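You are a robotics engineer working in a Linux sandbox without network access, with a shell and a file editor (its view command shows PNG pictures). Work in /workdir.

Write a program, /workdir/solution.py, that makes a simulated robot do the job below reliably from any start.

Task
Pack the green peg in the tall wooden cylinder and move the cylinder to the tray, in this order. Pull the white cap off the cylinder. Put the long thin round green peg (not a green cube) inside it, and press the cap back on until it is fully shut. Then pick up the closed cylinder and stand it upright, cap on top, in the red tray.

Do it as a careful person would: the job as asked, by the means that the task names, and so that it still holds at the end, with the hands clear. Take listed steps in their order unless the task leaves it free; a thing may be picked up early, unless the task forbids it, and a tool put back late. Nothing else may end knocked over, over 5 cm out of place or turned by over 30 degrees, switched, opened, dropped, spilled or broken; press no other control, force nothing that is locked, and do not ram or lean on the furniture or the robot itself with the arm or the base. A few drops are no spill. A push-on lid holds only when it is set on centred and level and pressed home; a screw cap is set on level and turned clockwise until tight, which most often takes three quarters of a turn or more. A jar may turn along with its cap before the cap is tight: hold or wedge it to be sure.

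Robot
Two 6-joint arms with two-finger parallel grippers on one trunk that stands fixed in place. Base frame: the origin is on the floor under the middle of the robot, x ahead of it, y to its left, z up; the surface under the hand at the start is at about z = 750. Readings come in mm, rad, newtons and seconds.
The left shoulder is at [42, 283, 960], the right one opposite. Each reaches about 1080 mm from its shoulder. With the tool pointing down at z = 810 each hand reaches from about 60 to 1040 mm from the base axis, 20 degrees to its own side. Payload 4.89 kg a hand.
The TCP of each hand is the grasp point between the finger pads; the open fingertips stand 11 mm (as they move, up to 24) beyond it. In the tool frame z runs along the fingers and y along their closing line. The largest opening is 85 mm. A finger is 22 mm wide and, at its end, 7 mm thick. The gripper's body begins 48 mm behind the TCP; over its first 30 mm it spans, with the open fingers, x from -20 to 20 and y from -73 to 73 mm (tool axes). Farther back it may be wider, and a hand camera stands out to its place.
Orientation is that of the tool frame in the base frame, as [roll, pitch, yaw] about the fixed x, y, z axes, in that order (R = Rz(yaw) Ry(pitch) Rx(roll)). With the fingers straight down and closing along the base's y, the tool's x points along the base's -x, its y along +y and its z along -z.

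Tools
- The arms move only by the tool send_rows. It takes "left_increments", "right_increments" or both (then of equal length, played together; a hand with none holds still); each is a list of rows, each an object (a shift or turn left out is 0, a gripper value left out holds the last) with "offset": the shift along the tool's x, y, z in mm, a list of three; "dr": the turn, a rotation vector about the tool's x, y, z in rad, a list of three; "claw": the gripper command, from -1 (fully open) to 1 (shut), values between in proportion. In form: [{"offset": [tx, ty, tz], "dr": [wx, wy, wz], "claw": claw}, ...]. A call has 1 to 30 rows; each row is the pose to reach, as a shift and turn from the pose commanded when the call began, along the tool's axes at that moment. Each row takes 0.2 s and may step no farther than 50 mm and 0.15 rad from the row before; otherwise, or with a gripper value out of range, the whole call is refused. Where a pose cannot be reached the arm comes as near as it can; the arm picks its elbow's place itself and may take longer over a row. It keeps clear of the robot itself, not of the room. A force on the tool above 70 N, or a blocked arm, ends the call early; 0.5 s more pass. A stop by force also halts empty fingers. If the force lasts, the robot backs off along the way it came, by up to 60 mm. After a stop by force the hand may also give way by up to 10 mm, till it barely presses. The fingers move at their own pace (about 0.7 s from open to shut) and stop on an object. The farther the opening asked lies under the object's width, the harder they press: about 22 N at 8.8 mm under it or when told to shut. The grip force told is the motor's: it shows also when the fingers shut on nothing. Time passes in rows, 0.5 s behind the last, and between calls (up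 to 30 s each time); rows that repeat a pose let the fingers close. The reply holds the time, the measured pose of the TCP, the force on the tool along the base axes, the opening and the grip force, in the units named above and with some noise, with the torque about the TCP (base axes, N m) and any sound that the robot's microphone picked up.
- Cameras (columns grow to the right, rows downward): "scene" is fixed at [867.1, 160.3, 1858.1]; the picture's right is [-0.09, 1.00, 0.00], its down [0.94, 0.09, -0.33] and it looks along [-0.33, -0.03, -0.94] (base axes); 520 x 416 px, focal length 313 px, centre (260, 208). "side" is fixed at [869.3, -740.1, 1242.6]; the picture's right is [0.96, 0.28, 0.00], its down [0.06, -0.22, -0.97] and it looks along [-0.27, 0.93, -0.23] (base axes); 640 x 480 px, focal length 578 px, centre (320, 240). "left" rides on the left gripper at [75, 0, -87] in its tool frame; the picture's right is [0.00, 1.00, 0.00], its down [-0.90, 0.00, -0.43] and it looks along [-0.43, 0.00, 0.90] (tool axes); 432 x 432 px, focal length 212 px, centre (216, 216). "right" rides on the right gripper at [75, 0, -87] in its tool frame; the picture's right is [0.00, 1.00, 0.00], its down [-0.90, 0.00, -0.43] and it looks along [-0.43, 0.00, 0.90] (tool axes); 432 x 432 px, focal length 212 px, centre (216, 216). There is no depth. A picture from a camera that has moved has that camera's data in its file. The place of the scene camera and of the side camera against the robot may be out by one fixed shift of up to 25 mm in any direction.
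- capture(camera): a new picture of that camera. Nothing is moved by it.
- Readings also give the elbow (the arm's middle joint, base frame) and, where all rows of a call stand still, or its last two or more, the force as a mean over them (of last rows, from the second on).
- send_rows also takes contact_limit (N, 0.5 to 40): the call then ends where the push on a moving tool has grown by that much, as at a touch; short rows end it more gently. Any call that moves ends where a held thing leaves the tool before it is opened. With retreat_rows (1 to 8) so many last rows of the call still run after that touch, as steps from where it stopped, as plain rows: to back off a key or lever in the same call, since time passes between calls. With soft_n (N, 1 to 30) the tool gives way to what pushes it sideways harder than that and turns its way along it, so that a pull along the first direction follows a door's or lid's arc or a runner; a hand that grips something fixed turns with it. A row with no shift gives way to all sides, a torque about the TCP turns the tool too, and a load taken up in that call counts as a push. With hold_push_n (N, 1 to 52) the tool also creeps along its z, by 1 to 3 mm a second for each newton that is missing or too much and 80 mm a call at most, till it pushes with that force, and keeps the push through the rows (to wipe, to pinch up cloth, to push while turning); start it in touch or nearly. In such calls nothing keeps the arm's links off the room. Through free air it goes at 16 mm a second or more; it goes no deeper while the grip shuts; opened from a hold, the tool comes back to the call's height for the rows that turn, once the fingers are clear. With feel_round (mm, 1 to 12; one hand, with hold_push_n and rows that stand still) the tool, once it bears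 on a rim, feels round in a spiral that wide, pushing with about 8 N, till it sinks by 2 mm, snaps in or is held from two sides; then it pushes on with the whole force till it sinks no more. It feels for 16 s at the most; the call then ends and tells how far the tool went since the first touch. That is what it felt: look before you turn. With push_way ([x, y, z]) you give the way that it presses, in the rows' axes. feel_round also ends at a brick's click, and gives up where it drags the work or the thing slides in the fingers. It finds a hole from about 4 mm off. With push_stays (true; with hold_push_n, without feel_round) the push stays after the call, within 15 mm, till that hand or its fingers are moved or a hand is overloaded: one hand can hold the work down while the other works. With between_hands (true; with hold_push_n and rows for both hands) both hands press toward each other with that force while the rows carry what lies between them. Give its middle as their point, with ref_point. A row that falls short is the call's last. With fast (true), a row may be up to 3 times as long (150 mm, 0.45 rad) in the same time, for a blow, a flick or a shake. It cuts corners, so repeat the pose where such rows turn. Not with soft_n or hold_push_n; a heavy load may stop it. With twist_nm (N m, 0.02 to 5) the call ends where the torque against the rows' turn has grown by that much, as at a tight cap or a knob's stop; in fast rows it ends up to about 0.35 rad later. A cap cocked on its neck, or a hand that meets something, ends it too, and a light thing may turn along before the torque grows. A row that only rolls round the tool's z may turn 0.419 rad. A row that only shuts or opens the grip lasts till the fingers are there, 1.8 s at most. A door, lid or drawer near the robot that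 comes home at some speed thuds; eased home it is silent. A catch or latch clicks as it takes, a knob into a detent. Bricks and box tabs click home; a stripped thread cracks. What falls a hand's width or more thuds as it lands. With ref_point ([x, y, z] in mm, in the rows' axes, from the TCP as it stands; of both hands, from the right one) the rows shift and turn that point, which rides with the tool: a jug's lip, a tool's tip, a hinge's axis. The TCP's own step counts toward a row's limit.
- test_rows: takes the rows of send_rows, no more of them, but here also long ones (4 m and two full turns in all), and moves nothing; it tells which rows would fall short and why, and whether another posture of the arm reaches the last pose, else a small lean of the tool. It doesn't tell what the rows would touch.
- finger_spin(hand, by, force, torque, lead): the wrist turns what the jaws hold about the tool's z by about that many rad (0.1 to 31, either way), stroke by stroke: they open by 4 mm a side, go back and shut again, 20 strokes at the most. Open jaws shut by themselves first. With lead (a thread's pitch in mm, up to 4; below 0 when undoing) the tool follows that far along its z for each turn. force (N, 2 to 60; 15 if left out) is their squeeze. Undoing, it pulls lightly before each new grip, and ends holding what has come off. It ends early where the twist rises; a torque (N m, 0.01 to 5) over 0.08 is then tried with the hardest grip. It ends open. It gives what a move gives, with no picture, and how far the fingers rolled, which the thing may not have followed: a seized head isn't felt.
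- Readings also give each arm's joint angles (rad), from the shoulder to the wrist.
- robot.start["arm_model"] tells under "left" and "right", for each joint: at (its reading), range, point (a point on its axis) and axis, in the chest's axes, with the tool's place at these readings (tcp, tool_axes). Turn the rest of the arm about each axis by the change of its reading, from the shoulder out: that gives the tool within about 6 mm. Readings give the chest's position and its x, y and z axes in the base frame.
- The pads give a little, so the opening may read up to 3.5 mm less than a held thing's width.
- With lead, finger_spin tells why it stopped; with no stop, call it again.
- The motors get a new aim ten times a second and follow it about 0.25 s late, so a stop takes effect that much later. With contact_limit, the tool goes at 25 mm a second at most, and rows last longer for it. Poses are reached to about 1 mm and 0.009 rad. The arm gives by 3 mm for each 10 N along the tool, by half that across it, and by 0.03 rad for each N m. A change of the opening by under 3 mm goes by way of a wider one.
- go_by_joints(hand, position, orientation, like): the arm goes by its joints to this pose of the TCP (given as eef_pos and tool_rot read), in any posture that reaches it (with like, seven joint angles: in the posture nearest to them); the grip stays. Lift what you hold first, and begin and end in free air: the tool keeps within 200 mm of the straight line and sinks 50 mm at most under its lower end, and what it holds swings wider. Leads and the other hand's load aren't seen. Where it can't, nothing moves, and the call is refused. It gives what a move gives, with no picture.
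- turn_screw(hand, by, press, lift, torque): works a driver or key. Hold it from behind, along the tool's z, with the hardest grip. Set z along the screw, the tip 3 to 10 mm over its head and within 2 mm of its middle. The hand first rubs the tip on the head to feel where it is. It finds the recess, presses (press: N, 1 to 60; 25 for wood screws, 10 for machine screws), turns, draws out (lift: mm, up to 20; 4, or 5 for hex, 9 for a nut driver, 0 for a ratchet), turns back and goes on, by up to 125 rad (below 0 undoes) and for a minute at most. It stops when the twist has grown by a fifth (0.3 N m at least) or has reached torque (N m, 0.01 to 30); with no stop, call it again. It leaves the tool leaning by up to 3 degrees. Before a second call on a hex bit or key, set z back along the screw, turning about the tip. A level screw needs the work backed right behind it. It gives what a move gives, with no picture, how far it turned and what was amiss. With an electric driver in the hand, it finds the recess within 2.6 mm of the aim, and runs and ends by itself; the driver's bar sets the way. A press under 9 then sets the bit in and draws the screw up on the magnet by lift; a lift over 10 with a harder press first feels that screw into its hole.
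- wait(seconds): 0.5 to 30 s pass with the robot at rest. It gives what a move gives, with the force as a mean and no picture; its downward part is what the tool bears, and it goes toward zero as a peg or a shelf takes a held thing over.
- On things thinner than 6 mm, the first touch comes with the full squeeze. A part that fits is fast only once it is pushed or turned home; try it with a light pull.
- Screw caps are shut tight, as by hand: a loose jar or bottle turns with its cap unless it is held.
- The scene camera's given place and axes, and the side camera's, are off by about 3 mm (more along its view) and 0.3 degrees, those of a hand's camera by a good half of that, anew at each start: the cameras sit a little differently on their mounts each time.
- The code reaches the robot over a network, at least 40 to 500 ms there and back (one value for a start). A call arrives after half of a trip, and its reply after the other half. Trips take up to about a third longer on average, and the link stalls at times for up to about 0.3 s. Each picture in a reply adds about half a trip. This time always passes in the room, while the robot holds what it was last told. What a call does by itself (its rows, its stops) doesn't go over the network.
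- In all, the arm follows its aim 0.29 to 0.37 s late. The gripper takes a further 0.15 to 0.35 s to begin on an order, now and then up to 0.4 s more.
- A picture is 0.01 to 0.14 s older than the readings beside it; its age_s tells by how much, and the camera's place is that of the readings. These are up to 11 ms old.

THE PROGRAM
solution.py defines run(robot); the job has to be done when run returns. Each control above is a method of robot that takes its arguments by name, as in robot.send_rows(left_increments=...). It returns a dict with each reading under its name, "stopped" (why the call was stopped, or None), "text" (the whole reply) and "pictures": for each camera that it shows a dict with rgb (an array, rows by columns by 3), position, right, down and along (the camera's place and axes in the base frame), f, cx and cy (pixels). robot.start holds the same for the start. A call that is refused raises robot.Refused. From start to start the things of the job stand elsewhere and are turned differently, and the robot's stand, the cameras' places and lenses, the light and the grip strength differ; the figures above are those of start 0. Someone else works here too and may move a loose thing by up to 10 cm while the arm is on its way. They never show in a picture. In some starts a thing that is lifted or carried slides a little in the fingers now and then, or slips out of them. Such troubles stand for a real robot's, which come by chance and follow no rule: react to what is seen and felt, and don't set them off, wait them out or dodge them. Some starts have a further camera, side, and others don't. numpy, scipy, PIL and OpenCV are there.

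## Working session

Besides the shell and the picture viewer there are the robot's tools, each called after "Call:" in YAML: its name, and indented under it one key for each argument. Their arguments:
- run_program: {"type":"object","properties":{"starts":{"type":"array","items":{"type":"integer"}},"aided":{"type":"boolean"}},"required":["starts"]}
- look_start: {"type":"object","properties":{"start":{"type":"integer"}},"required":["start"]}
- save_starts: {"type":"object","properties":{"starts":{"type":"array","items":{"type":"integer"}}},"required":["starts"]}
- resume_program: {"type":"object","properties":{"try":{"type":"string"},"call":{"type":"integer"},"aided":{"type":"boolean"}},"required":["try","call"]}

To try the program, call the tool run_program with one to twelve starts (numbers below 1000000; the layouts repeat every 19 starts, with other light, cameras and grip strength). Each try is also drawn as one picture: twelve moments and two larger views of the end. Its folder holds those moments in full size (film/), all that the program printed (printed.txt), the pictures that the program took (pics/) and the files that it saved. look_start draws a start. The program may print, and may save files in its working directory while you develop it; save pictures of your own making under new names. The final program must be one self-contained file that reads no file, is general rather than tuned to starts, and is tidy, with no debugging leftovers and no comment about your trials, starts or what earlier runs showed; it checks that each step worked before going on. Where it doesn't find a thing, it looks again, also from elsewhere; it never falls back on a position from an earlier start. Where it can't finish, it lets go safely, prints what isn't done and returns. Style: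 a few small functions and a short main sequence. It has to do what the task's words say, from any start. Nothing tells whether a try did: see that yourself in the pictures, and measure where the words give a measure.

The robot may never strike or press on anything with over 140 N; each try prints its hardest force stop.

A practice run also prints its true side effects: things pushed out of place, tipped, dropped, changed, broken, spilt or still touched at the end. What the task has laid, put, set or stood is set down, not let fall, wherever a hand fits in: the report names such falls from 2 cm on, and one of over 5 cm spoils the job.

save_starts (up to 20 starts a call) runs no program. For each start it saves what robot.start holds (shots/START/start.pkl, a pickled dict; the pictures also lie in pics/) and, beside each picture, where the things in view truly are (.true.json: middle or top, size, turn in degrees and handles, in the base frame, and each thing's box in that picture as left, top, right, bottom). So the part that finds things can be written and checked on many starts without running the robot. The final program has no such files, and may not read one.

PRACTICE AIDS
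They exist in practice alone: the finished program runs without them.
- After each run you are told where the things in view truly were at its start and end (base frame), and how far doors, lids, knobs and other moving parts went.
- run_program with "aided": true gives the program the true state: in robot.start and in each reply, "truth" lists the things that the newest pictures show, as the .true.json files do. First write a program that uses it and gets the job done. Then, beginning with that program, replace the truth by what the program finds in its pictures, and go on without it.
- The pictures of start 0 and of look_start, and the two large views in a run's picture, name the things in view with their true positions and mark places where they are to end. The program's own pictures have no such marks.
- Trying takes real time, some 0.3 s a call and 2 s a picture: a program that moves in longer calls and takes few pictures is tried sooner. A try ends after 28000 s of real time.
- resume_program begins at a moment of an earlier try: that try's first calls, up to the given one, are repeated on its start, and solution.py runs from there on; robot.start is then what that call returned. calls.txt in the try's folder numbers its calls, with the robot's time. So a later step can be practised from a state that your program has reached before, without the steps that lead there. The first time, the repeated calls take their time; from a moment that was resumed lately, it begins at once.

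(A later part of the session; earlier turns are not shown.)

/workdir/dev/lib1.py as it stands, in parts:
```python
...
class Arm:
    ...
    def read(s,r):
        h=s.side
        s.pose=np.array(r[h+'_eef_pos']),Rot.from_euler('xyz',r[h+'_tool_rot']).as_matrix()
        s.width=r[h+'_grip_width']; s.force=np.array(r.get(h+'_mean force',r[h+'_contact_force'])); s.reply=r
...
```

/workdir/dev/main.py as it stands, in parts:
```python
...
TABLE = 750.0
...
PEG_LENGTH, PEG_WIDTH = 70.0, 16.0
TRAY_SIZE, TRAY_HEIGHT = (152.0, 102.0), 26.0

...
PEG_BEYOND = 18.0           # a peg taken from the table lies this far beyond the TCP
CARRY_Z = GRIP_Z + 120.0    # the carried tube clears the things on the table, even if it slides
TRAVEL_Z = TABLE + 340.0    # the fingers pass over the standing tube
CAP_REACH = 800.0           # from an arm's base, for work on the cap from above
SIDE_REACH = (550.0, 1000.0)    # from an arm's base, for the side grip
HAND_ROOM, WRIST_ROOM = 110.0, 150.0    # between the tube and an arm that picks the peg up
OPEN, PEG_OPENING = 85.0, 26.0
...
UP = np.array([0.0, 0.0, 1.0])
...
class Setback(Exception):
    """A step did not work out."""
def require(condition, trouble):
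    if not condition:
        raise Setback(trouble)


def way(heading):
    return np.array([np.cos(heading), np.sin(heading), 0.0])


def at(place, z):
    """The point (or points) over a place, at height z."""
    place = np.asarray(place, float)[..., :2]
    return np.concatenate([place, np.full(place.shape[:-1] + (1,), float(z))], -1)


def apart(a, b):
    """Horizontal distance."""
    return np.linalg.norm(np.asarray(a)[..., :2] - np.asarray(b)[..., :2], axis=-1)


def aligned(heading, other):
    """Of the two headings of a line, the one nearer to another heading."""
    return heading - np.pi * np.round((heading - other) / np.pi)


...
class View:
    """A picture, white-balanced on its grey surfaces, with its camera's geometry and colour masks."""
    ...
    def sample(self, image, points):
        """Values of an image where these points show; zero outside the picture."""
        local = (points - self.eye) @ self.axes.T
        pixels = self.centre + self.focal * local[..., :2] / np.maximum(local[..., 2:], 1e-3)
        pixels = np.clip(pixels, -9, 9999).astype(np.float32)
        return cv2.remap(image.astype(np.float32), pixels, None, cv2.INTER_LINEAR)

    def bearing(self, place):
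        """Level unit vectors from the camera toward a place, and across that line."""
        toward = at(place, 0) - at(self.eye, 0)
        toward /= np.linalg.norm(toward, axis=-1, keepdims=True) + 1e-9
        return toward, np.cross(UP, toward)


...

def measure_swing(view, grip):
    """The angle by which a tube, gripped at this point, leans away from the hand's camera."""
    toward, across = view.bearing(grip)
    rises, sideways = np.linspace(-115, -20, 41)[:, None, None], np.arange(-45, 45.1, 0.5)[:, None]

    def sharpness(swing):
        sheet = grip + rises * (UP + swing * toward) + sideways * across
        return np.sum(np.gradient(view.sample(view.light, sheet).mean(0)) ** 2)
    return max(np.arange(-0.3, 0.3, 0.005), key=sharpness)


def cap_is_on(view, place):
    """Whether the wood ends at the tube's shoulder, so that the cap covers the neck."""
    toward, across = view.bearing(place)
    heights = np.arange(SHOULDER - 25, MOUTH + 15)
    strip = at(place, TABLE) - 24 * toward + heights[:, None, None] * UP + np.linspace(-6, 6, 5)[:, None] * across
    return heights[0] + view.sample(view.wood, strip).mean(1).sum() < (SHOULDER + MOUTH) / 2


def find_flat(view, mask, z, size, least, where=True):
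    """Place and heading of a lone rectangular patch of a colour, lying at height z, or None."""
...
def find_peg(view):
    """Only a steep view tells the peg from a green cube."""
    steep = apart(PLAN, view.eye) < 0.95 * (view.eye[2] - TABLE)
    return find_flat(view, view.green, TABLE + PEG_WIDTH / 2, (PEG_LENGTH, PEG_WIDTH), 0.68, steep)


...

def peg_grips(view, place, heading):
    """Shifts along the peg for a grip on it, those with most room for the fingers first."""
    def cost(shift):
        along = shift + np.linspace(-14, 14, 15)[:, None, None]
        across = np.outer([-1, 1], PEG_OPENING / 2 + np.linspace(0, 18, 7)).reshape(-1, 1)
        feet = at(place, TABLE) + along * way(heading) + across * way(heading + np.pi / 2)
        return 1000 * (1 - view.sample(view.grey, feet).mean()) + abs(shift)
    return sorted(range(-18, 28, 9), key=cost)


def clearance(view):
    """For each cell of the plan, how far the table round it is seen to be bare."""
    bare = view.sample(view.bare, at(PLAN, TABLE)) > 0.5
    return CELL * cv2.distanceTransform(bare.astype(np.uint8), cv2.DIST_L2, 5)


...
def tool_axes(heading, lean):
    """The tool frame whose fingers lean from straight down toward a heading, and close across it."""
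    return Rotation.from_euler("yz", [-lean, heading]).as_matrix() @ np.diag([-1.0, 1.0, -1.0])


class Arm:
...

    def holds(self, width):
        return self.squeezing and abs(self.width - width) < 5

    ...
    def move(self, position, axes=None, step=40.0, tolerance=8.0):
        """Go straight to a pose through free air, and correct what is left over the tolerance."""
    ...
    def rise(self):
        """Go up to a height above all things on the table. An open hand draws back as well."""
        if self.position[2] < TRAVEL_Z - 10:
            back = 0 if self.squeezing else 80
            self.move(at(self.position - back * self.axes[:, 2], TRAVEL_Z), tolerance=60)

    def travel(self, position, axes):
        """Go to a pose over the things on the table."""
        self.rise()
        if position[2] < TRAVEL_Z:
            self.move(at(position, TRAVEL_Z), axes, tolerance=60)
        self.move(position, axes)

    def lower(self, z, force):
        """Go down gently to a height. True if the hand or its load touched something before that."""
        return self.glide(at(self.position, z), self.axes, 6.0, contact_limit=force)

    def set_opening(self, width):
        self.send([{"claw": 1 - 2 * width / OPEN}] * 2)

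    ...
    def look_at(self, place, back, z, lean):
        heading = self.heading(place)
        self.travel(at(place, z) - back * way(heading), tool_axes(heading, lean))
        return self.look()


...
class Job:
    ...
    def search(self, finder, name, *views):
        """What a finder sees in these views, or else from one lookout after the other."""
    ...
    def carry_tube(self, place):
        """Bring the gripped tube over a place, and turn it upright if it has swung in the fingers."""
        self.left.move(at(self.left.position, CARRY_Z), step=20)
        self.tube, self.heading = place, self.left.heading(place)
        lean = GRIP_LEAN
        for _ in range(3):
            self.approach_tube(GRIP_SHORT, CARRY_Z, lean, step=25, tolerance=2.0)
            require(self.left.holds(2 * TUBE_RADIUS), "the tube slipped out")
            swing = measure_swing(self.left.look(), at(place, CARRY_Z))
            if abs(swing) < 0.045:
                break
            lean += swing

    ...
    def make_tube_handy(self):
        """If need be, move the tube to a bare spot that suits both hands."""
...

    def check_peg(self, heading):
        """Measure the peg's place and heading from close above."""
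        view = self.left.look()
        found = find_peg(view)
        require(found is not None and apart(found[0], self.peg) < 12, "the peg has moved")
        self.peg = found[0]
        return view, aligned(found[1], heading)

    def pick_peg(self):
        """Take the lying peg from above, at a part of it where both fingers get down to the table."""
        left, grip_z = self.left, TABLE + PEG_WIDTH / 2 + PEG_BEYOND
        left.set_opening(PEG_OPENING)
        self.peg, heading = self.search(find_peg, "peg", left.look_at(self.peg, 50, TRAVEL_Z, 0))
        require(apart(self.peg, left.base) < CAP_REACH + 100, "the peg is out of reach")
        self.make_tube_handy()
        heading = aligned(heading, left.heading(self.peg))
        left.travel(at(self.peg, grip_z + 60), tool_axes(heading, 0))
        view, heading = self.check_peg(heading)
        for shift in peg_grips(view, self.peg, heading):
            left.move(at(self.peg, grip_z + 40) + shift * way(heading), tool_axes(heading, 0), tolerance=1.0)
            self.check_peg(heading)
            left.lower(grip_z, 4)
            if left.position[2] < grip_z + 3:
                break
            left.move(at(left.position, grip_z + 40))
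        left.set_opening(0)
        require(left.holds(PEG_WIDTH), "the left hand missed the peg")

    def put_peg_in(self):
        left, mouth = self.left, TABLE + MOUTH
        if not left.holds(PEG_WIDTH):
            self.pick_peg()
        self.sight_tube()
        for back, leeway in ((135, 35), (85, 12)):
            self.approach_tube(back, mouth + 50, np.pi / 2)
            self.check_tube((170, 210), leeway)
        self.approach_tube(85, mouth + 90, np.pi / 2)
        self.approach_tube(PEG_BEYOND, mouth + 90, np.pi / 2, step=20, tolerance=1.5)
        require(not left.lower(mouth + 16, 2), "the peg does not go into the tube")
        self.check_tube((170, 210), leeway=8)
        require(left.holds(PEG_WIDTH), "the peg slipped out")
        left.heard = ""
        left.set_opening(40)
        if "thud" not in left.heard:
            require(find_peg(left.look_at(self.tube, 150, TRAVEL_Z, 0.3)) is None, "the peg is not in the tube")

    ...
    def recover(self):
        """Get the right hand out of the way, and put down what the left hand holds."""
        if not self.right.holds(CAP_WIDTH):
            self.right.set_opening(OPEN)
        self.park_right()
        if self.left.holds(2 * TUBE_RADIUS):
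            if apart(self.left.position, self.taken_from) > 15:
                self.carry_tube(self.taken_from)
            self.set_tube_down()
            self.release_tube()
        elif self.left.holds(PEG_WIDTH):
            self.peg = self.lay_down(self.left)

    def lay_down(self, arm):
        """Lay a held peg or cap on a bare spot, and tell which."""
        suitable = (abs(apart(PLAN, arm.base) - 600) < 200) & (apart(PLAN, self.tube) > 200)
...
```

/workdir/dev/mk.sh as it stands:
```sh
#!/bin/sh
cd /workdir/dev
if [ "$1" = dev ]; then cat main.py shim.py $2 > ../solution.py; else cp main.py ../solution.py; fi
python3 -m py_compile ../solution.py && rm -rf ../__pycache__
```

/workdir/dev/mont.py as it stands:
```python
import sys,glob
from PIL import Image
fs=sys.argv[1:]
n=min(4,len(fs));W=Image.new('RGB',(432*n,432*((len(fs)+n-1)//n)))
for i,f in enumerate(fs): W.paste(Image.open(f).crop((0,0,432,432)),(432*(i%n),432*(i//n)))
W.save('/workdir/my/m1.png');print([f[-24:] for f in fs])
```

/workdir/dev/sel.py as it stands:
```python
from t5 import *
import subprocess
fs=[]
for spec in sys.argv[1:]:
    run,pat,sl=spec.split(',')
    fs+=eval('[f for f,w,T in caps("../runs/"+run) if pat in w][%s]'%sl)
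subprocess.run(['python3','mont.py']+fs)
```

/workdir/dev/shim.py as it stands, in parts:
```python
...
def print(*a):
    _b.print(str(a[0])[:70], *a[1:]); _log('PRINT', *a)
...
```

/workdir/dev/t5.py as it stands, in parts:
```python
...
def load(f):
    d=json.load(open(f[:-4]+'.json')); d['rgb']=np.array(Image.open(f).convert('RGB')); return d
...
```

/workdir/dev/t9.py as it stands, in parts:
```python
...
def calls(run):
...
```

```bash
cd /workdir/dev; grep -A12 "^149 " ../runs/012_start61/log.txt | cut -c1-150; python3 - <<'E'
s=open('main.py').read()
def rep(a,b):
    global s
    assert s.count(a)==1,(s.count(a),a)
    s=s.replace(a,b)
a=s.index('def peg_grips');b=s.index('def clearance')
s=s[:a]+'''def peg_grips(view, place, heading):
    """Grips on the peg as (TCP, heading, opening): by its sides where there is most room, else by its ends."""
    along, across = way(heading), way(heading + np.pi / 2)

    def crowding(shift):
        lengthwise = shift + np.linspace(-14, 14, 15)[:, None, None]
        sideways = np.outer([-1, 1], PEG_OPENING / 2 + np.linspace(0, 18, 7)).reshape(-1, 1)
        feet = at(place, TABLE) + lengthwise * along + sideways * across
        return abs(shift) - 1000 * view.sample(view.grey, feet).mean()
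    shifts = sorted(range(-18, 28, 9), key=crowding)[:4]
    return ([(at(place, PEG_Z + PEG_BEYOND) + shift * along, heading, PEG_OPENING) for shift in shifts] +
            [(at(place, PEG_Z + 11) + shift * across, heading + np.pi / 2, OPEN) for shift in (0, -6, 6)])


'''+s[b:]
rep('''    return find_flat(view, view.green, TABLE + PEG_WIDTH / 2, (PEG''','''    return find_flat(view, view.green, PEG_Z, (PEG''')
rep('''TRAY_SIZE, TRAY_HEIGHT =''','''PEG_Z = TABLE + PEG_WIDTH / 2
TRAY_SIZE, TRAY_HEIGHT =''')
rep("GRIP_Z + 120.0 ","GRIP_Z + 155.0 ")
rep("HAND_ROOM, WRIST_ROOM = 110.0, 150.0","HAND_ROOM, WRIST_ROOM = 125.0, 150.0")
rep("self.squeezing and abs(self.width - width) < 5","self.squeezing and -4 < self.width - width < 2")
a=s.index('    def pick_peg');b=s.index('    def put_peg_in')
s=s[:a]+'''    def grip_peg(self):
        """Take the lying peg from above, by the first grip for which both fingers get down to the table."""
        left = self.left
        left.set_opening(PEG_OPENING)
        self.peg, heading = self.search(find_peg, "peg", left.look_at(self.peg, 50, TRAVEL_Z, 0))
        require(apart(self.peg, left.base) < CAP_REACH + 100, "the peg is out of reach")
        self.make_tube_handy()
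        natural = left.heading(self.peg)
        left.travel(at(self.peg, PEG_Z + 80), tool_axes(aligned(heading, natural), 0))
        for grip, heading, opening in peg_grips(*self.check_peg()):
            left.set_opening(opening)
            left.move(at(grip, PEG_Z + 60), tool_axes(aligned(heading, natural), 0), tolerance=1.0)
            self.check_peg()
            left.lower(grip[2], 4)
            if left.position[2] < grip[2] + 3:
                return left.set_opening(0)
            left.move(at(left.position, PEG_Z + 70))
        raise Setback("there is no room for the fingers beside the peg")

    def pick_peg(self):
        """Take the peg by its sides; if only its ends are free, lay it on a bare spot first."""
        self.grip_peg()
        if self.left.holds(PEG_LENGTH):
            self.peg = self.lay_down(self.left)
            self.grip_peg()
        require(self.left.holds(PEG_WIDTH), "the left hand missed the peg")

'''+s[b:]
rep('''    def check_peg(self, heading):
        """Measure the peg's place and heading from close above."""''','''    def check_peg(self):
        """A view from close above the peg, with its place and heading in it."""''')
rep('''        return view, aligned(found[1], heading)
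''','''        return view, *found
''')
rep('''        if not left.holds(PEG_WIDTH):
            self.pick_peg()
''','''        self.pick_peg()
''')
rep('''        elif self.left.holds(PEG_WIDTH):
            self.peg = self.lay_down(self.left)
''','''        elif self.left.holds(PEG_WIDTH):
            self.peg = self.lay_down(self.left)
        elif self.left.squeezing:
            self.left.set_opening(min(self.left.width + 10, OPEN))
''')
open('main.py','w').write(s)
E
sed -n '/# -- the peg/,/# -- the tray/p;/# -- when things/,/^def works/p' main.py
```

```text
149  240.9 l achieves/stand_in_tray/carry_tube/move 9 [ 813.2 -210.4 1017.4] F [ 0.1  0.1 -1.4] w 52.2 36.4
        T wooden cylinder [ 813. -213.  914.] 1 146.0
        T thin peg [ 818. -217.  839.] 2 88.0
        T white cylinder cap [ 815. -211. 1022.] 1 149.0
150  244.8 l achieves/stand_in_tray/carry_tube/approach_tube/move 16 [ 654.    77.5 1020.3] F [-0.4  0.6 -1.1] w 52.2 36.1
        T wooden cylinder [655.  76. 917.] 1 161.0
        T thin peg [660.  72. 842.] 1 102.0
        T white cylinder cap [ 656.   77. 1025.] 1 163.0
151  246.4 l achieves/stand_in_tray/carry_tube/approach_tube/move 3 [ 654.4   81.  1017.8] F [-0.1  0.1 -1.1] w 52.2 36.6
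        T wooden cylinder [655.  79. 914.] 1 161.0
        T thin peg [660.  76. 839.] 1 102.0
        T white cylinder cap [ 656.   81. 1023.] 1 163.0
152        CAP left achieves/stand_in_tray/carry_tube/look
    # -- the peg

    def check_peg(self):
        """A view from close above the peg, with its place and heading in it."""
        view = self.left.look()
        found = find_peg(view)
        require(found is not None and apart(found[0], self.peg) < 12, "the peg has moved")
        self.peg = found[0]
        return view, *found

    def grip_peg(self):
        """Take the lying peg from above, by the first grip for which both fingers get down to the table."""
        left = self.left
        left.set_opening(PEG_OPENING)
        self.peg, heading = self.search(find_peg, "peg", left.look_at(self.peg, 50, TRAVEL_Z, 0))
        require(apart(self.peg, left.base) < CAP_REACH + 100, "the peg is out of reach")
        self.make_tube_handy()
        natural = left.heading(self.peg)
        left.travel(at(self.peg, PEG_Z + 80), tool_axes(aligned(heading, natural), 0))
        for grip, heading, opening in peg_grips(*self.check_peg()):
            left.set_opening(opening)
            left.move(at(grip, PEG_Z + 60), tool_axes(aligned(heading, natural), 0), tolerance=1.0)
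            self.check_peg()
            left.lower(grip[2], 4)
            if left.position[2] < grip[2] + 3:
                return left.set_opening(0)
            left.move(at(left.position, PEG_Z + 70))
        raise Setback("there is no room for the fingers beside the peg")

    def pick_peg(self):
        """Take the peg by its sides; if only its ends are free, lay it on a bare spot first."""
        self.grip_peg()
        if self.left.holds(PEG_LENGTH):
            self.peg = self.lay_down(self.left)
            self.grip_peg()
        require(self.left.holds(PEG_WIDTH), "the left hand missed the peg")

    def put_peg_in(self):
        left, mouth = self.left, TABLE + MOUTH
        self.pick_peg()
        self.sight_tube()
        for back, leeway in ((135, 35), (85, 12)):
            self.approach_tube(back, mouth + 50, np.pi / 2)
            self.check_tube((170, 210), leeway)
        self.approach_tube(85, mouth + 90, np.pi / 2)
        self.approach_tube(PEG_BEYOND, mouth + 90, np.pi / 2, step=20, tolerance=1.5)
        require(not left.lower(mouth + 16, 2), "the peg does not go into the tube")
        self.check_tube((170, 210), leeway=8)
        require(left.holds(PEG_WIDTH), "the peg slipped out")
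        left.heard = ""
        left.set_opening(40)
        if "thud" not in left.heard:
            require(find_peg(left.look_at(self.tube, 150, TRAVEL_Z, 0.3)) is None, "the peg is not in the tube")

    # -- the tray
    # -- when things go wrong

    def recover(self):
        """Get the right hand out of the way, and put down what the left hand holds."""
        if not self.right.holds(CAP_WIDTH):
            self.right.set_opening(OPEN)
        self.park_right()
        if self.left.holds(2 * TUBE_RADIUS):
            if apart(self.left.position, self.taken_from) > 15:
                self.carry_tube(self.taken_from)
            self.set_tube_down()
            self.release_tube()
        elif self.left.holds(PEG_WIDTH):
            self.peg = self.lay_down(self.left)
        elif self.left.squeezing:
            self.left.set_opening(min(self.left.width + 10, OPEN))

    def lay_down(self, arm):
        """Lay a held peg or cap on a bare spot, and tell which."""
        suitable = (abs(apart(PLAN, arm.base) - 600) < 200) & (apart(PLAN, self.tube) > 200)
        spot = self.bare_spot(suitable, arm.position)
        arm.travel(at(spot, TABLE + 90), tool_axes(arm.heading(spot), 0))
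        arm.lower(TABLE, 3)
        arm.set_opening(arm.width + 15)
        return spot

    def let_go(self, arm):
        """Empty a hand and take it away."""
        if arm.holds(PEG_WIDTH) or arm is self.right and arm.holds(CAP_WIDTH):
            self.lay_down(arm)
        elif arm.holds(2 * TUBE_RADIUS):
            self.set_tube_down()
        arm.set_opening(min(arm.width + 30, OPEN))
        arm.rise()


def works(robot, action, *arguments):
```

```bash
cd /workdir/dev; python3 - <<'E'
s=open('main.py').read()
def rep(a,b):
    global s
    assert s.count(a)==1,(s.count(a),a)
    s=s.replace(a,b)
rep('''        left = self.left
        left.set_opening(PEG_OPENING)
        self.peg,''','''        left = self.left
        self.peg,''')
rep('''                return left.set_opening(0)
''','''                left.set_opening(0)
                return
''')
rep('''    def holds(self, width):
        return self.squeezing and -4 < self.width - width < 2''','''    def holds(self, *widths):
        return self.squeezing and any(-4 < self.width - width < 2 for width in widths)''')
rep('''1 - 2 * width / OPEN}''','''1 - 2 * min(width / OPEN, 1)}''')
rep('''        elif self.left.holds(PEG_WIDTH):
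            self.peg = self.lay_down(self.left)
        elif self.left.squeezing:
            self.left.set_opening(min(self.left.width + 10, OPEN))
''','''        elif self.left.holds(PEG_WIDTH, PEG_LENGTH):
            self.peg = self.lay_down(self.left)
        elif self.left.squeezing:
            self.left.set_opening(self.left.width + 10)
''')
rep('''        arm.set_opening(arm.width + 15)
        return spot
''','''        arm.set_opening(arm.width + 15)
        arm.rise()
        return spot
''')
rep('''        if arm.holds(PEG_WIDTH) or arm is''','''        if arm.holds(PEG_WIDTH, PEG_LENGTH) or arm is''')
rep("arm.set_opening(min(arm.width + 30, OPEN))","arm.set_opening(arm.width + 30)")
open('main.py','w').write(s)
E
cat > x2.py <<'E'

# ---- experiment: the first pick only has the grips by the ends
_pg = peg_grips; _cnt = [0]
def peg_grips(*a):
    _cnt[0] += 1
    g = _pg(*a)
    return g[4:] if _cnt[0] == 1 else g
E
./mk.sh dev x2.py
```

```text
(no output)
```

Call:
run_program:
  starts: [62,63,71]
  aided: true

```text
start 62: the program ran to its end; ended at 247 s after 161 calls; force stops 0; side effects: none; picture: runs/013_start62/film.png
truly, at the start (base frame, mm): wooden cylinder middle [921.0, 41.0, 868.0], turned 0.0 degrees; thin peg middle [574.0, -79.0, 758.0], turned -87.0 degrees; tray red top [660.0, 30.0, 754.0], turned 90.0 degrees
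truly, at the end (base frame, mm): wooden cylinder middle [660.0, 33.0, 872.0], turned -6.0 degrees; thin peg middle [670.0, 27.0, 797.0], turned -3.0 degrees; tray red top [660.0, 30.0, 754.0], turned 90.0 degrees; white cylinder cap middle [660.0, 33.0, 981.0], turned -6.0 degrees; hazelnut drink bottle middle [464.0, 43.0, 779.0], turned -129.0 degrees; cube middle [489.0, 142.0, 762.0], turned 148.0 degrees; bottle cap middle [523.0, -6.0, 778.0], turned -129.0 degrees; cube middle [472.0, 193.0, 762.0], turned 147.0 degrees; cube middle [394.0, 172.0, 762.0], turned 132.0 degrees; cube middle [567.0, 6.0, 762.0], turned 96.0 degrees; cube middle [397.0, 7.0, 762.0], turned 130.0 degrees; cube middle [640.0, 203.0, 787.0], turned 148.0 degrees; cube middle [603.0, 220.0, 762.0], turned 132.0 degrees; cube middle [494.0, -70.0, 762.0], turned 141.0 degrees; cube middle [641.0, 201.0, 762.0], turned 103.0 degrees; cube middle [347.0, -34.0, 762.0], turned 145.0 degrees
Setback: the peg has moved.
Done: the closed tube stands in the tray with the peg inside.

start 63: the program ran to its end; ended at 274 s after 163 calls; force stops 0; side effects: none; picture: runs/013_start63/film.png
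truly, at the start (base frame, mm): wooden cylinder middle [847.0, 117.0, 868.0], turned 80.0 degrees; thin peg middle [524.0, -29.0, 758.0], turned -87.0 degrees; tray red top [610.0, 80.0, 754.0], turned 90.0 degrees
truly, at the end (base frame, mm): wooden cylinder middle [611.0, 78.0, 872.0], turned 78.0 degrees; thin peg middle [612.0, 79.0, 797.0], turned 4.0 degrees; tray red top [610.0, 80.0, 754.0], turned 90.0 degrees; white cylinder cap middle [611.0, 78.0, 981.0], turned 83.0 degrees; hazelnut drink bottle middle [414.0, 93.0, 779.0], turned -129.0 degrees; bottle cap middle [473.0, 44.0, 778.0], turned -129.0 degrees; cube middle [439.0, 192.0, 762.0], turned 148.0 degrees; cube middle [422.0, 243.0, 762.0], turned 147.0 degrees; cube middle [517.0, 56.0, 762.0], turned 96.0 degrees; cube middle [344.0, 222.0, 762.0], turned 132.0 degrees; cube middle [347.0, 57.0, 762.0], turned 130.0 degrees; cube middle [590.0, 253.0, 787.0], turned 148.0 degrees; cube middle [444.0, -20.0, 762.0], turned 141.0 degrees; cube middle [553.0, 270.0, 762.0], turned 132.0 degrees; cube middle [297.0, 16.0, 762.0], turned 145.0 degrees; cube middle [591.0, 251.0, 762.0], turned 103.0 degrees
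Done: the closed tube stands in the tray with the peg inside.

start 71: the program ran to its end; ended at 261 s after 143 calls; force stops 0; side effects: none; picture: runs/013_start71/film.png
truly, at the start (base frame, mm): wooden cylinder middle [700.0, -53.0, 868.0], turned -74.0 degrees; thin peg middle [574.0, -29.0, 758.0], turned -87.0 degrees; tray red top [660.0, 80.0, 754.0], turned 90.0 degrees; white cylinder cap middle [700.0, -53.0, 977.0], turned -74.0 degrees
truly, at the end (base frame, mm): wooden cylinder middle [656.0, 82.0, 872.0], turned -68.0 degrees; thin peg middle [657.0, 79.0, 797.0], turned -66.0 degrees; tray red top [660.0, 80.0, 754.0], turned 90.0 degrees; white cylinder cap middle [656.0, 82.0, 981.0], turned -68.0 degrees; hazelnut drink bottle middle [464.0, 93.0, 779.0], turned -129.0 degrees; bottle cap middle [523.0, 44.0, 778.0], turned -129.0 degrees; cube middle [489.0, 192.0, 762.0], turned 148.0 degrees; cube middle [472.0, 243.0, 762.0], turned 147.0 degrees; cube middle [567.0, 56.0, 762.0], turned 96.0 degrees; cube middle [397.0, 57.0, 762.0], turned 130.0 degrees; cube middle [394.0, 222.0, 762.0], turned 132.0 degrees; cube middle [640.0, 253.0, 787.0], turned 148.0 degrees; cube middle [494.0, -20.0, 762.0], turned 141.0 degrees; cube middle [603.0, 270.0, 762.0], turned 132.0 degrees; cube middle [347.0, 16.0, 762.0], turned 145.0 degrees; cube middle [641.0, 251.0, 762.0], turned 103.0 degrees
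Done: the closed tube stands in the tray with the peg inside.
```

```bash
cd /workdir/dev; python3 ev.py 013 | grep -v "first touch" | cut -c1-190; sed -n '/grip_peg\/check_peg/,/sight_tube/p' ../runs/013_start63/log.txt | sed 's/achieves.put_peg_in.//' | cut -c1-125 | head -50
```

```text
start62 tube-tray [  0.   3. 118.] peg [ 10.  -6. -75.] cap [  0.   0. 109.] t 246.8
     #27 carry_tube/approach_tube/move SLIDE wooden rel 0 tilt 4
     #29 make_tube_handy/set_tube_down/lower SLIDE wooden rel -1 tilt 4
     #30 make_tube_handy/release_tube/set_opening MOVED wooden by [ 9. -3. -1.] to [ 781. -267.  868.] tilt 1 hand [ 767. -261.  900.]->[ 767. -261.  900.]
     #69 pick_peg/grip_peg/move MOVED thin p by [29.  7.  0.] to [603. -72. 758.] tilt 90 hand [571. -80. 838.]->[575. -79. 818.]
        Setback: the peg has moved.
     peg-tcp [ 14. -10.  -2.] tilt 0 peg-tube [-1.  1.]
start63 tube-tray [  2.  -1. 118.] peg [  0.   0. -75.] cap [  0.   0. 109.] t 274.4
     #71 travel/rise/move MOVED thin p by [  1.   0. 320.] to [ 527.  -29. 1078.] tilt 90 hand [526. -28. 769.]->[ 527.  -29. 1089.]
     #72 lay_down/travel/move MOVED thin p by [-62. -65.   1.] to [ 465.  -94. 1079.] tilt 90 hand [ 527.  -29. 1089.]->[ 464.  -93. 1090.]
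     #73 lay_down/travel/move MOVED thin p by [  -1.    0. -250.] to [464. -94. 829.] tilt 90 hand [ 464.  -93. 1090.]->[464. -93. 842.]
     #74 pick_peg/lay_down/lower MOVED thin p by [  0.   0. -71.] to [464. -94. 758.] tilt 90 hand [464. -93. 842.]->[463. -94. 770.]
     #91 put_peg_in/approach_tube/move PEG rel [15. -9.  0.] tilt 179
     #93 put_peg_in/approach_tube/move PEG rel [15. -9.  0.] tilt 179
     #95 put_peg_in/approach_tube/move PEG rel [15. -9.  1.] tilt 180
     #96 put_peg_in/approach_tube/move PEG rel [ 15. -10.   1.] tilt 180
     #97 put_peg_in/approach_tube/move PEG rel [ 15. -10.   0.] tilt 179
     peg-tcp [ 15. -10.   1.] tilt 179 peg-tube [1. 2.]
start71 tube-tray [ -4.   2. 118.] peg [  1.  -3. -75.] cap [  0.   0. 109.] t 260.7
     #47 travel/rise/move MOVED thin p by [ -1.  -2. 320.] to [ 573.  -31. 1078.] tilt 90 hand [574. -25. 769.]->[ 573.  -27. 1090.]
     #48 lay_down/travel/move MOVED thin p by [-59. -64.   1.] to [ 514.  -95. 1079.] tilt 90 hand [ 573.  -27. 1090.]->[ 510.  -93. 1091.]
     #49 lay_down/travel/move MOVED thin p by [   3.   -4. -253.] to [517. -99. 826.] tilt 90 hand [ 510.  -93. 1091.]->[513. -96. 838.]
     #50 pick_peg/lay_down/lower MOVED thin p by [ -1.   3. -68.] to [516. -96. 758.] tilt 90 hand [513. -96. 838.]->[513. -93. 769.]
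     peg-tcp [16. -8.  0.] tilt 1 peg-tube [5. 3.]
 63        CAP left pick_peg/grip_peg/check_peg/look
        = find_peg (array([525.9, -28.4]), np.float64(0.047583102831798466))
 64   99.3 l pick_peg/grip_peg/set_opening 2 [524.3 -29.1 837.6] F [-0.2  0.1 -0. ] w 85.3 0.0
 65  103.1 l pick_peg/grip_peg/move 15 [528.4 -28.5 817. ] F [ 0.2 -0.5 -0.1] w 85.3 0.1
 66  104.4 l pick_peg/grip_peg/move 3 [525.8 -28.7 819. ] F [-0.2 -0.1 -0.1] w 85.3 0.1
 67  105.8 l pick_peg/grip_peg/move 3 [526.1 -28.6 818. ] F [-0.3 -0.1 -0.1] w 85.3 0.0
 68        CAP left pick_peg/grip_peg/check_peg/look
        = find_peg (array([524.9, -28.8]), np.float64(0.049958397013986154))
 69  109.4 l pick_peg/grip_peg/lower 11 [525.7 -28.2 768.9] F [0.2 0.2 0.1] w 85.3 0.0
 70  111.6 l pick_peg/grip_peg/set_opening 2 [525.7 -28.3 769.1] F [0.  0.1 1.7] w 69.9 38.5
        T thin peg [526. -29. 758.] 90 -87.0
 71  114.6 l pick_peg/lay_down/travel/rise/move 11 [ 527.3  -29.2 1088.9] F [-0.3 -0.   0.6] w 69.9 38.5
        T thin peg [ 527.  -29. 1078.] 90 -87.0
 72  117.1 l pick_peg/lay_down/travel/move 9 [ 464.4  -93.2 1089.9] F [-0.3 -0.1  0. ] w 69.9 38.8
        T thin peg [ 465.  -94. 1079.] 90 -39.0
 73  119.7 l pick_peg/lay_down/travel/move 9 [463.6 -93.4 842.1] F [ 0.3 -0.3 -0.6] w 69.9 38.7
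        T thin peg [464. -94. 829.] 90 -40.0
 74  123.6 l pick_peg/lay_down/lower 18 [463.2 -93.7 770.5] F [-0.1  0.1  1.1] w 69.9 38.4 stopped in row 14 (left hand): the
        T thin peg [464. -94. 758.] 90 -40.0
 75  125.1 l pick_peg/lay_down/set_opening 2 [463.2 -93.7 770.5] F [-0.3 -0.2 -0.1] w 84.8 0.2
 76  127.9 l pick_peg/lay_down/rise/move 10 [ 463.1  -92.8 1090.4] F [-0.4  0.5  0.6] w 84.8 0.1
 77  129.4 l pick_peg/grip_peg/look_at/travel/move 4 [ 424.9  -61.7 1090.2] F [-0.4  0.1 -0.1] w 84.8 0.0
 78        CAP left pick_peg/grip_peg/look_at/look
        = find_peg (array([466. , -94.8]), np.float64(0.8760580258581437))
 79  133.7 l pick_peg/grip_peg/travel/move 15 [ 466.2  -95.6 1089.7] F [-0.3 -0.1  0.1] w 84.8 0.1
 80  136.2 l pick_peg/grip_peg/travel/move 9 [466.9 -95.8 839.4] F [ 0.3 -0.7 -0.3] w 84.8 0.1
 81        CAP left pick_peg/grip_peg/check_peg/look
        = find_peg (array([465.8, -94. ]), np.float64(0.8884798747096276))
 82  138.7 l pick_peg/grip_peg/set_opening 2 [466.9 -95.8 839.5] F [-0.1 -0.1  0.2] w 25.6 0.1
 83  144.9 l pick_peg/grip_peg/move 27 [465.1 -93.7 816.4] F [-0.2 -0.  -0. ] w 25.6 0.1
 84  146.2 l pick_peg/grip_peg/move 3 [466.3 -93.8 818.1] F [0.  0.1 0. ] w 25.6 0.1
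 85        CAP left pick_peg/grip_peg/check_peg/look
        = find_peg (array([464.9, -96.9]), np.float64(0.8760580258581437))
 86  149.5 l pick_peg/grip_peg/lower 10 [465.  -94.8 775.8] F [ 0.3  0.2 -0.1] w 25.6 0.0
 87  151.2 l pick_peg/grip_peg/set_opening 2 [465.  -94.7 775.7] F [-0.  -0.1  0. ] w 16.2 38.8
 88  154.0 l sight_tube/look_at/travel/rise/move 10 [ 466.5  -94.8 1090. ] F [-0.4  0.3  0.5] w 16.2 38.4
```

```bash
cd /workdir/dev; grep -h "measure_swing" ../runs/01[23]*/log.txt | awk '{printf "%.3f ", $3}'; echo; sed -n '/^ 22 /,/^ 31 /p' ../runs/013_start62/log.txt | sed 's/achieves.pull_cap.hold_tube_for_cap.//' | cut -c1-125; python3 sel.py 013_start62,carry_tube,:3
```

```text
0.010 -0.010 -0.005 -0.020 0.000 0.010 0.000 0.000 -0.005 0.010 0.010 0.020 0.015 -0.025 0.005 0.000 -0.020 -0.025 -0.015 0.005 -0.020 -0.020 -0.035 0.070 0.005 0.030 0.005 0.000 -0.010 
 22        CAP left make_tube_handy/grip_tube/check_tube/look
        = measure_tube [920.5  39.2]
 23   28.6 l make_tube_handy/carry_tube/move 10 [ 919.1   40.1 1053.4] F [-0.1 -0.1 -1.1] w 51.6 40.6
        T wooden cylinder [ 922.   40. 1023.] 0 0.0
        T white cylinder cap [ 922.   39. 1132.] 0 0.0
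 24   32.5 l make_tube_handy/carry_tube/approach_tube/move 16 [ 765.9 -261.5 1053. ] F [ 0.1 -0.5 -1.1] w 51.6 42.0
        T wooden cylinder [ 769. -263. 1022.] 1 -20.0
        T white cylinder cap [ 768. -264. 1131.] 1 -20.0
 25   33.9 l make_tube_handy/carry_tube/approach_tube/move 3 [ 768.5 -259.4 1052.4] F [-0.1  0.  -1.2] w 51.6 41.2
        T wooden cylinder [ 771. -261. 1022.] 1 -20.0
        T white cylinder cap [ 771. -262. 1131.] 1 -20.0
 26        CAP left make_tube_handy/carry_tube/look
        = measure_swing 0.07000000000000034
 27   35.5 l make_tube_handy/carry_tube/approach_tube/move 3 [ 767.3 -260.  1053.6] F [ 0.   0.5 -0.8] w 51.6 41.3
        T wooden cylinder [ 772. -263. 1024.] 4 -20.0
        T white cylinder cap [ 765. -260. 1132.] 4 -20.0
 28        CAP left make_tube_handy/carry_tube/look
        = measure_swing 0.005000000000000282
 29   43.0 l make_tube_handy/set_tube_down/lower 30 [ 767.4 -261.1  899.6] F [0.6 0.8 1.1] w 51.6 41.3 stopped in row 28 (lef
        T wooden cylinder [ 772. -264.  869.] 4 -20.0
        T white cylinder cap [ 765. -261.  978.] 4 -20.0
 30   44.7 l make_tube_handy/release_tube/set_opening 2 [ 767.4 -261.2  899.6] F [ 0.1 -0.1 -0.1] w 85.3 0.1
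        T wooden cylinder [ 781. -267.  868.] 1 -20.0
        T white cylinder cap [ 782. -267.  977.] 1 -20.0
 31   46.8 l make_tube_handy/release_tube/move 7 [ 677.8 -197.5  897.7] F [-0.4  0.5  0.3] w 85.3 0.0
['tart62/pics/031_left.png', 'tart62/pics/033_left.png', 'tart62/pics/180_left.png']
```

View /workdir/my/m1.png

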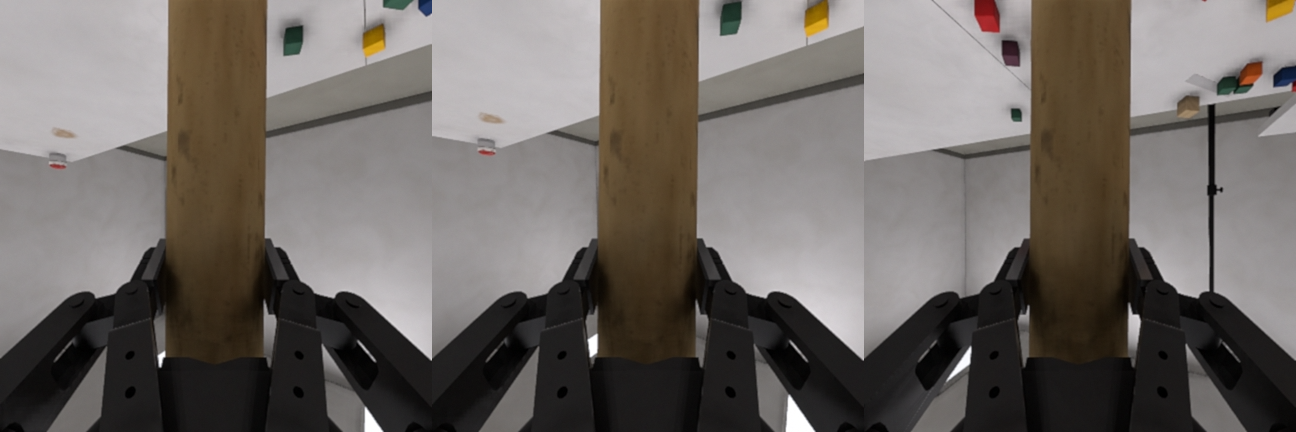

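```bash
cd /workdir/dev; python3 - <<'E'
s=open('main.py').read()
def rep(a,b):
    global s
    assert s.count(a)==1,(s.count(a),a)
    s=s.replace(a,b)
a=s.index('def measure_swing');b=s.index('def cap_is_on')
s=s[:a]+'''def measure_swing(view, grip):
    """The angle by which a tube, gripped at this point, leans away from the camera, from how its outline tapers."""
    toward, across = view.bearing(grip)
    rises, sideways = np.linspace(-115, -20, 41)[:, None, None], np.arange(10, 45, 0.5)[:, None]
    swings = np.arange(-0.4, 0.4, 0.005)

    def sharpness(swing, side):
        sheet = grip + rises * (UP + swing * toward) + side * sideways * across
        return np.sum(np.gradient(view.sample(view.light, sheet).mean(0)) ** 2)
    return np.mean([swings[np.argmax([sharpness(swing, side) for swing in swings])] for side in (-1, 1)])


'''+s[b:]
rep('''        natural = left.heading(self.peg)
        left.travel(at(self.peg, PEG_Z + 80), tool_axes(aligned(heading, natural), 0))
''','''        natural = left.heading(self.peg)
        heading = aligned(heading, natural)
        left.travel(at(self.peg, PEG_Z + 80), tool_axes(heading, 0))
''')
rep('''        for grip, heading, opening in peg_grips(*self.check_peg()):
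            left.set_opening(opening)
            left.move(at(grip, PEG_Z + 60), tool_axes(aligned(heading, natural), 0), tolerance=1.0)
''','''        for grip, turn, opening in peg_grips(*self.check_peg()):
            axes = tool_axes(aligned(turn, (heading + natural) / 2), 0)
            left.set_opening(opening)
            left.move(at(grip, PEG_Z + 60), axes, tolerance=1.0)
''')
open('main.py','w').write(s)
E
cat > t10.py <<'E'
exec(open('t9.py').read().split('def sw1')[0])
e=[]
for run in sorted(glob.glob('../runs/01[123]*')):
    for f,tcp,(p,t) in calls(run):
        v=View(load(f));ah=v.bearing(tcp)[0]
        e.append((int(t),round(np.degrees(measure_swing(v,tcp+3*ah)),1)))
print(*['%d:%.1f'%x for x in e])
E
time python3 t10.py
```

```text
0:0.4 0:-0.1 6:-6.0 0:-0.1 0:-0.6 0:0.0 8:-7.3 6:-5.0 1:-0.4 9:-8.9 2:-0.9 1:0.0 1:0.7 1:-0.6 0:0.1 8:-8.5 4:-3.4 0:0.4 0:0.4 0:0.6 0:-0.3 5:-4.2 1:-0.1 0:0.1 0:0.4 1:1.4 1:-0.6 9:-8.2 0:-0.6 0:-0.1 0:0.6 1:-0.4 0:-0.1 8:-6.7 2:-1.6 0:-0.1 0:-0.3 0:-0.1 1:-0.9 0:1.4 1:-0.4 0:0.3 0:0.3 1:0.4 0:-0.1 1:0.6 1:-0.1 0:1.0 0:0.0 1:0.1 0:-0.6 1:1.0 0:1.1 1:0.3 1:0.4 0:-0.6 0:-0.1 1:0.7 1:0.1 1:0.7 1:-0.1 4:-3.3 1:0.9 1:0.1 0:-0.6 1:1.1
real	0m9.127s
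user	0m9.086s
sys	0m0.152s
```

```bash
cd /workdir/dev; sed -i 's/self.left.move(at(self.left.position, CARRY_Z), step=20)/self.left.move(at(self.left.position, CARRY_Z), step=10)/' main.py; grep -c "step=10" main.py; ./mk.sh dev
```

```text
1
```

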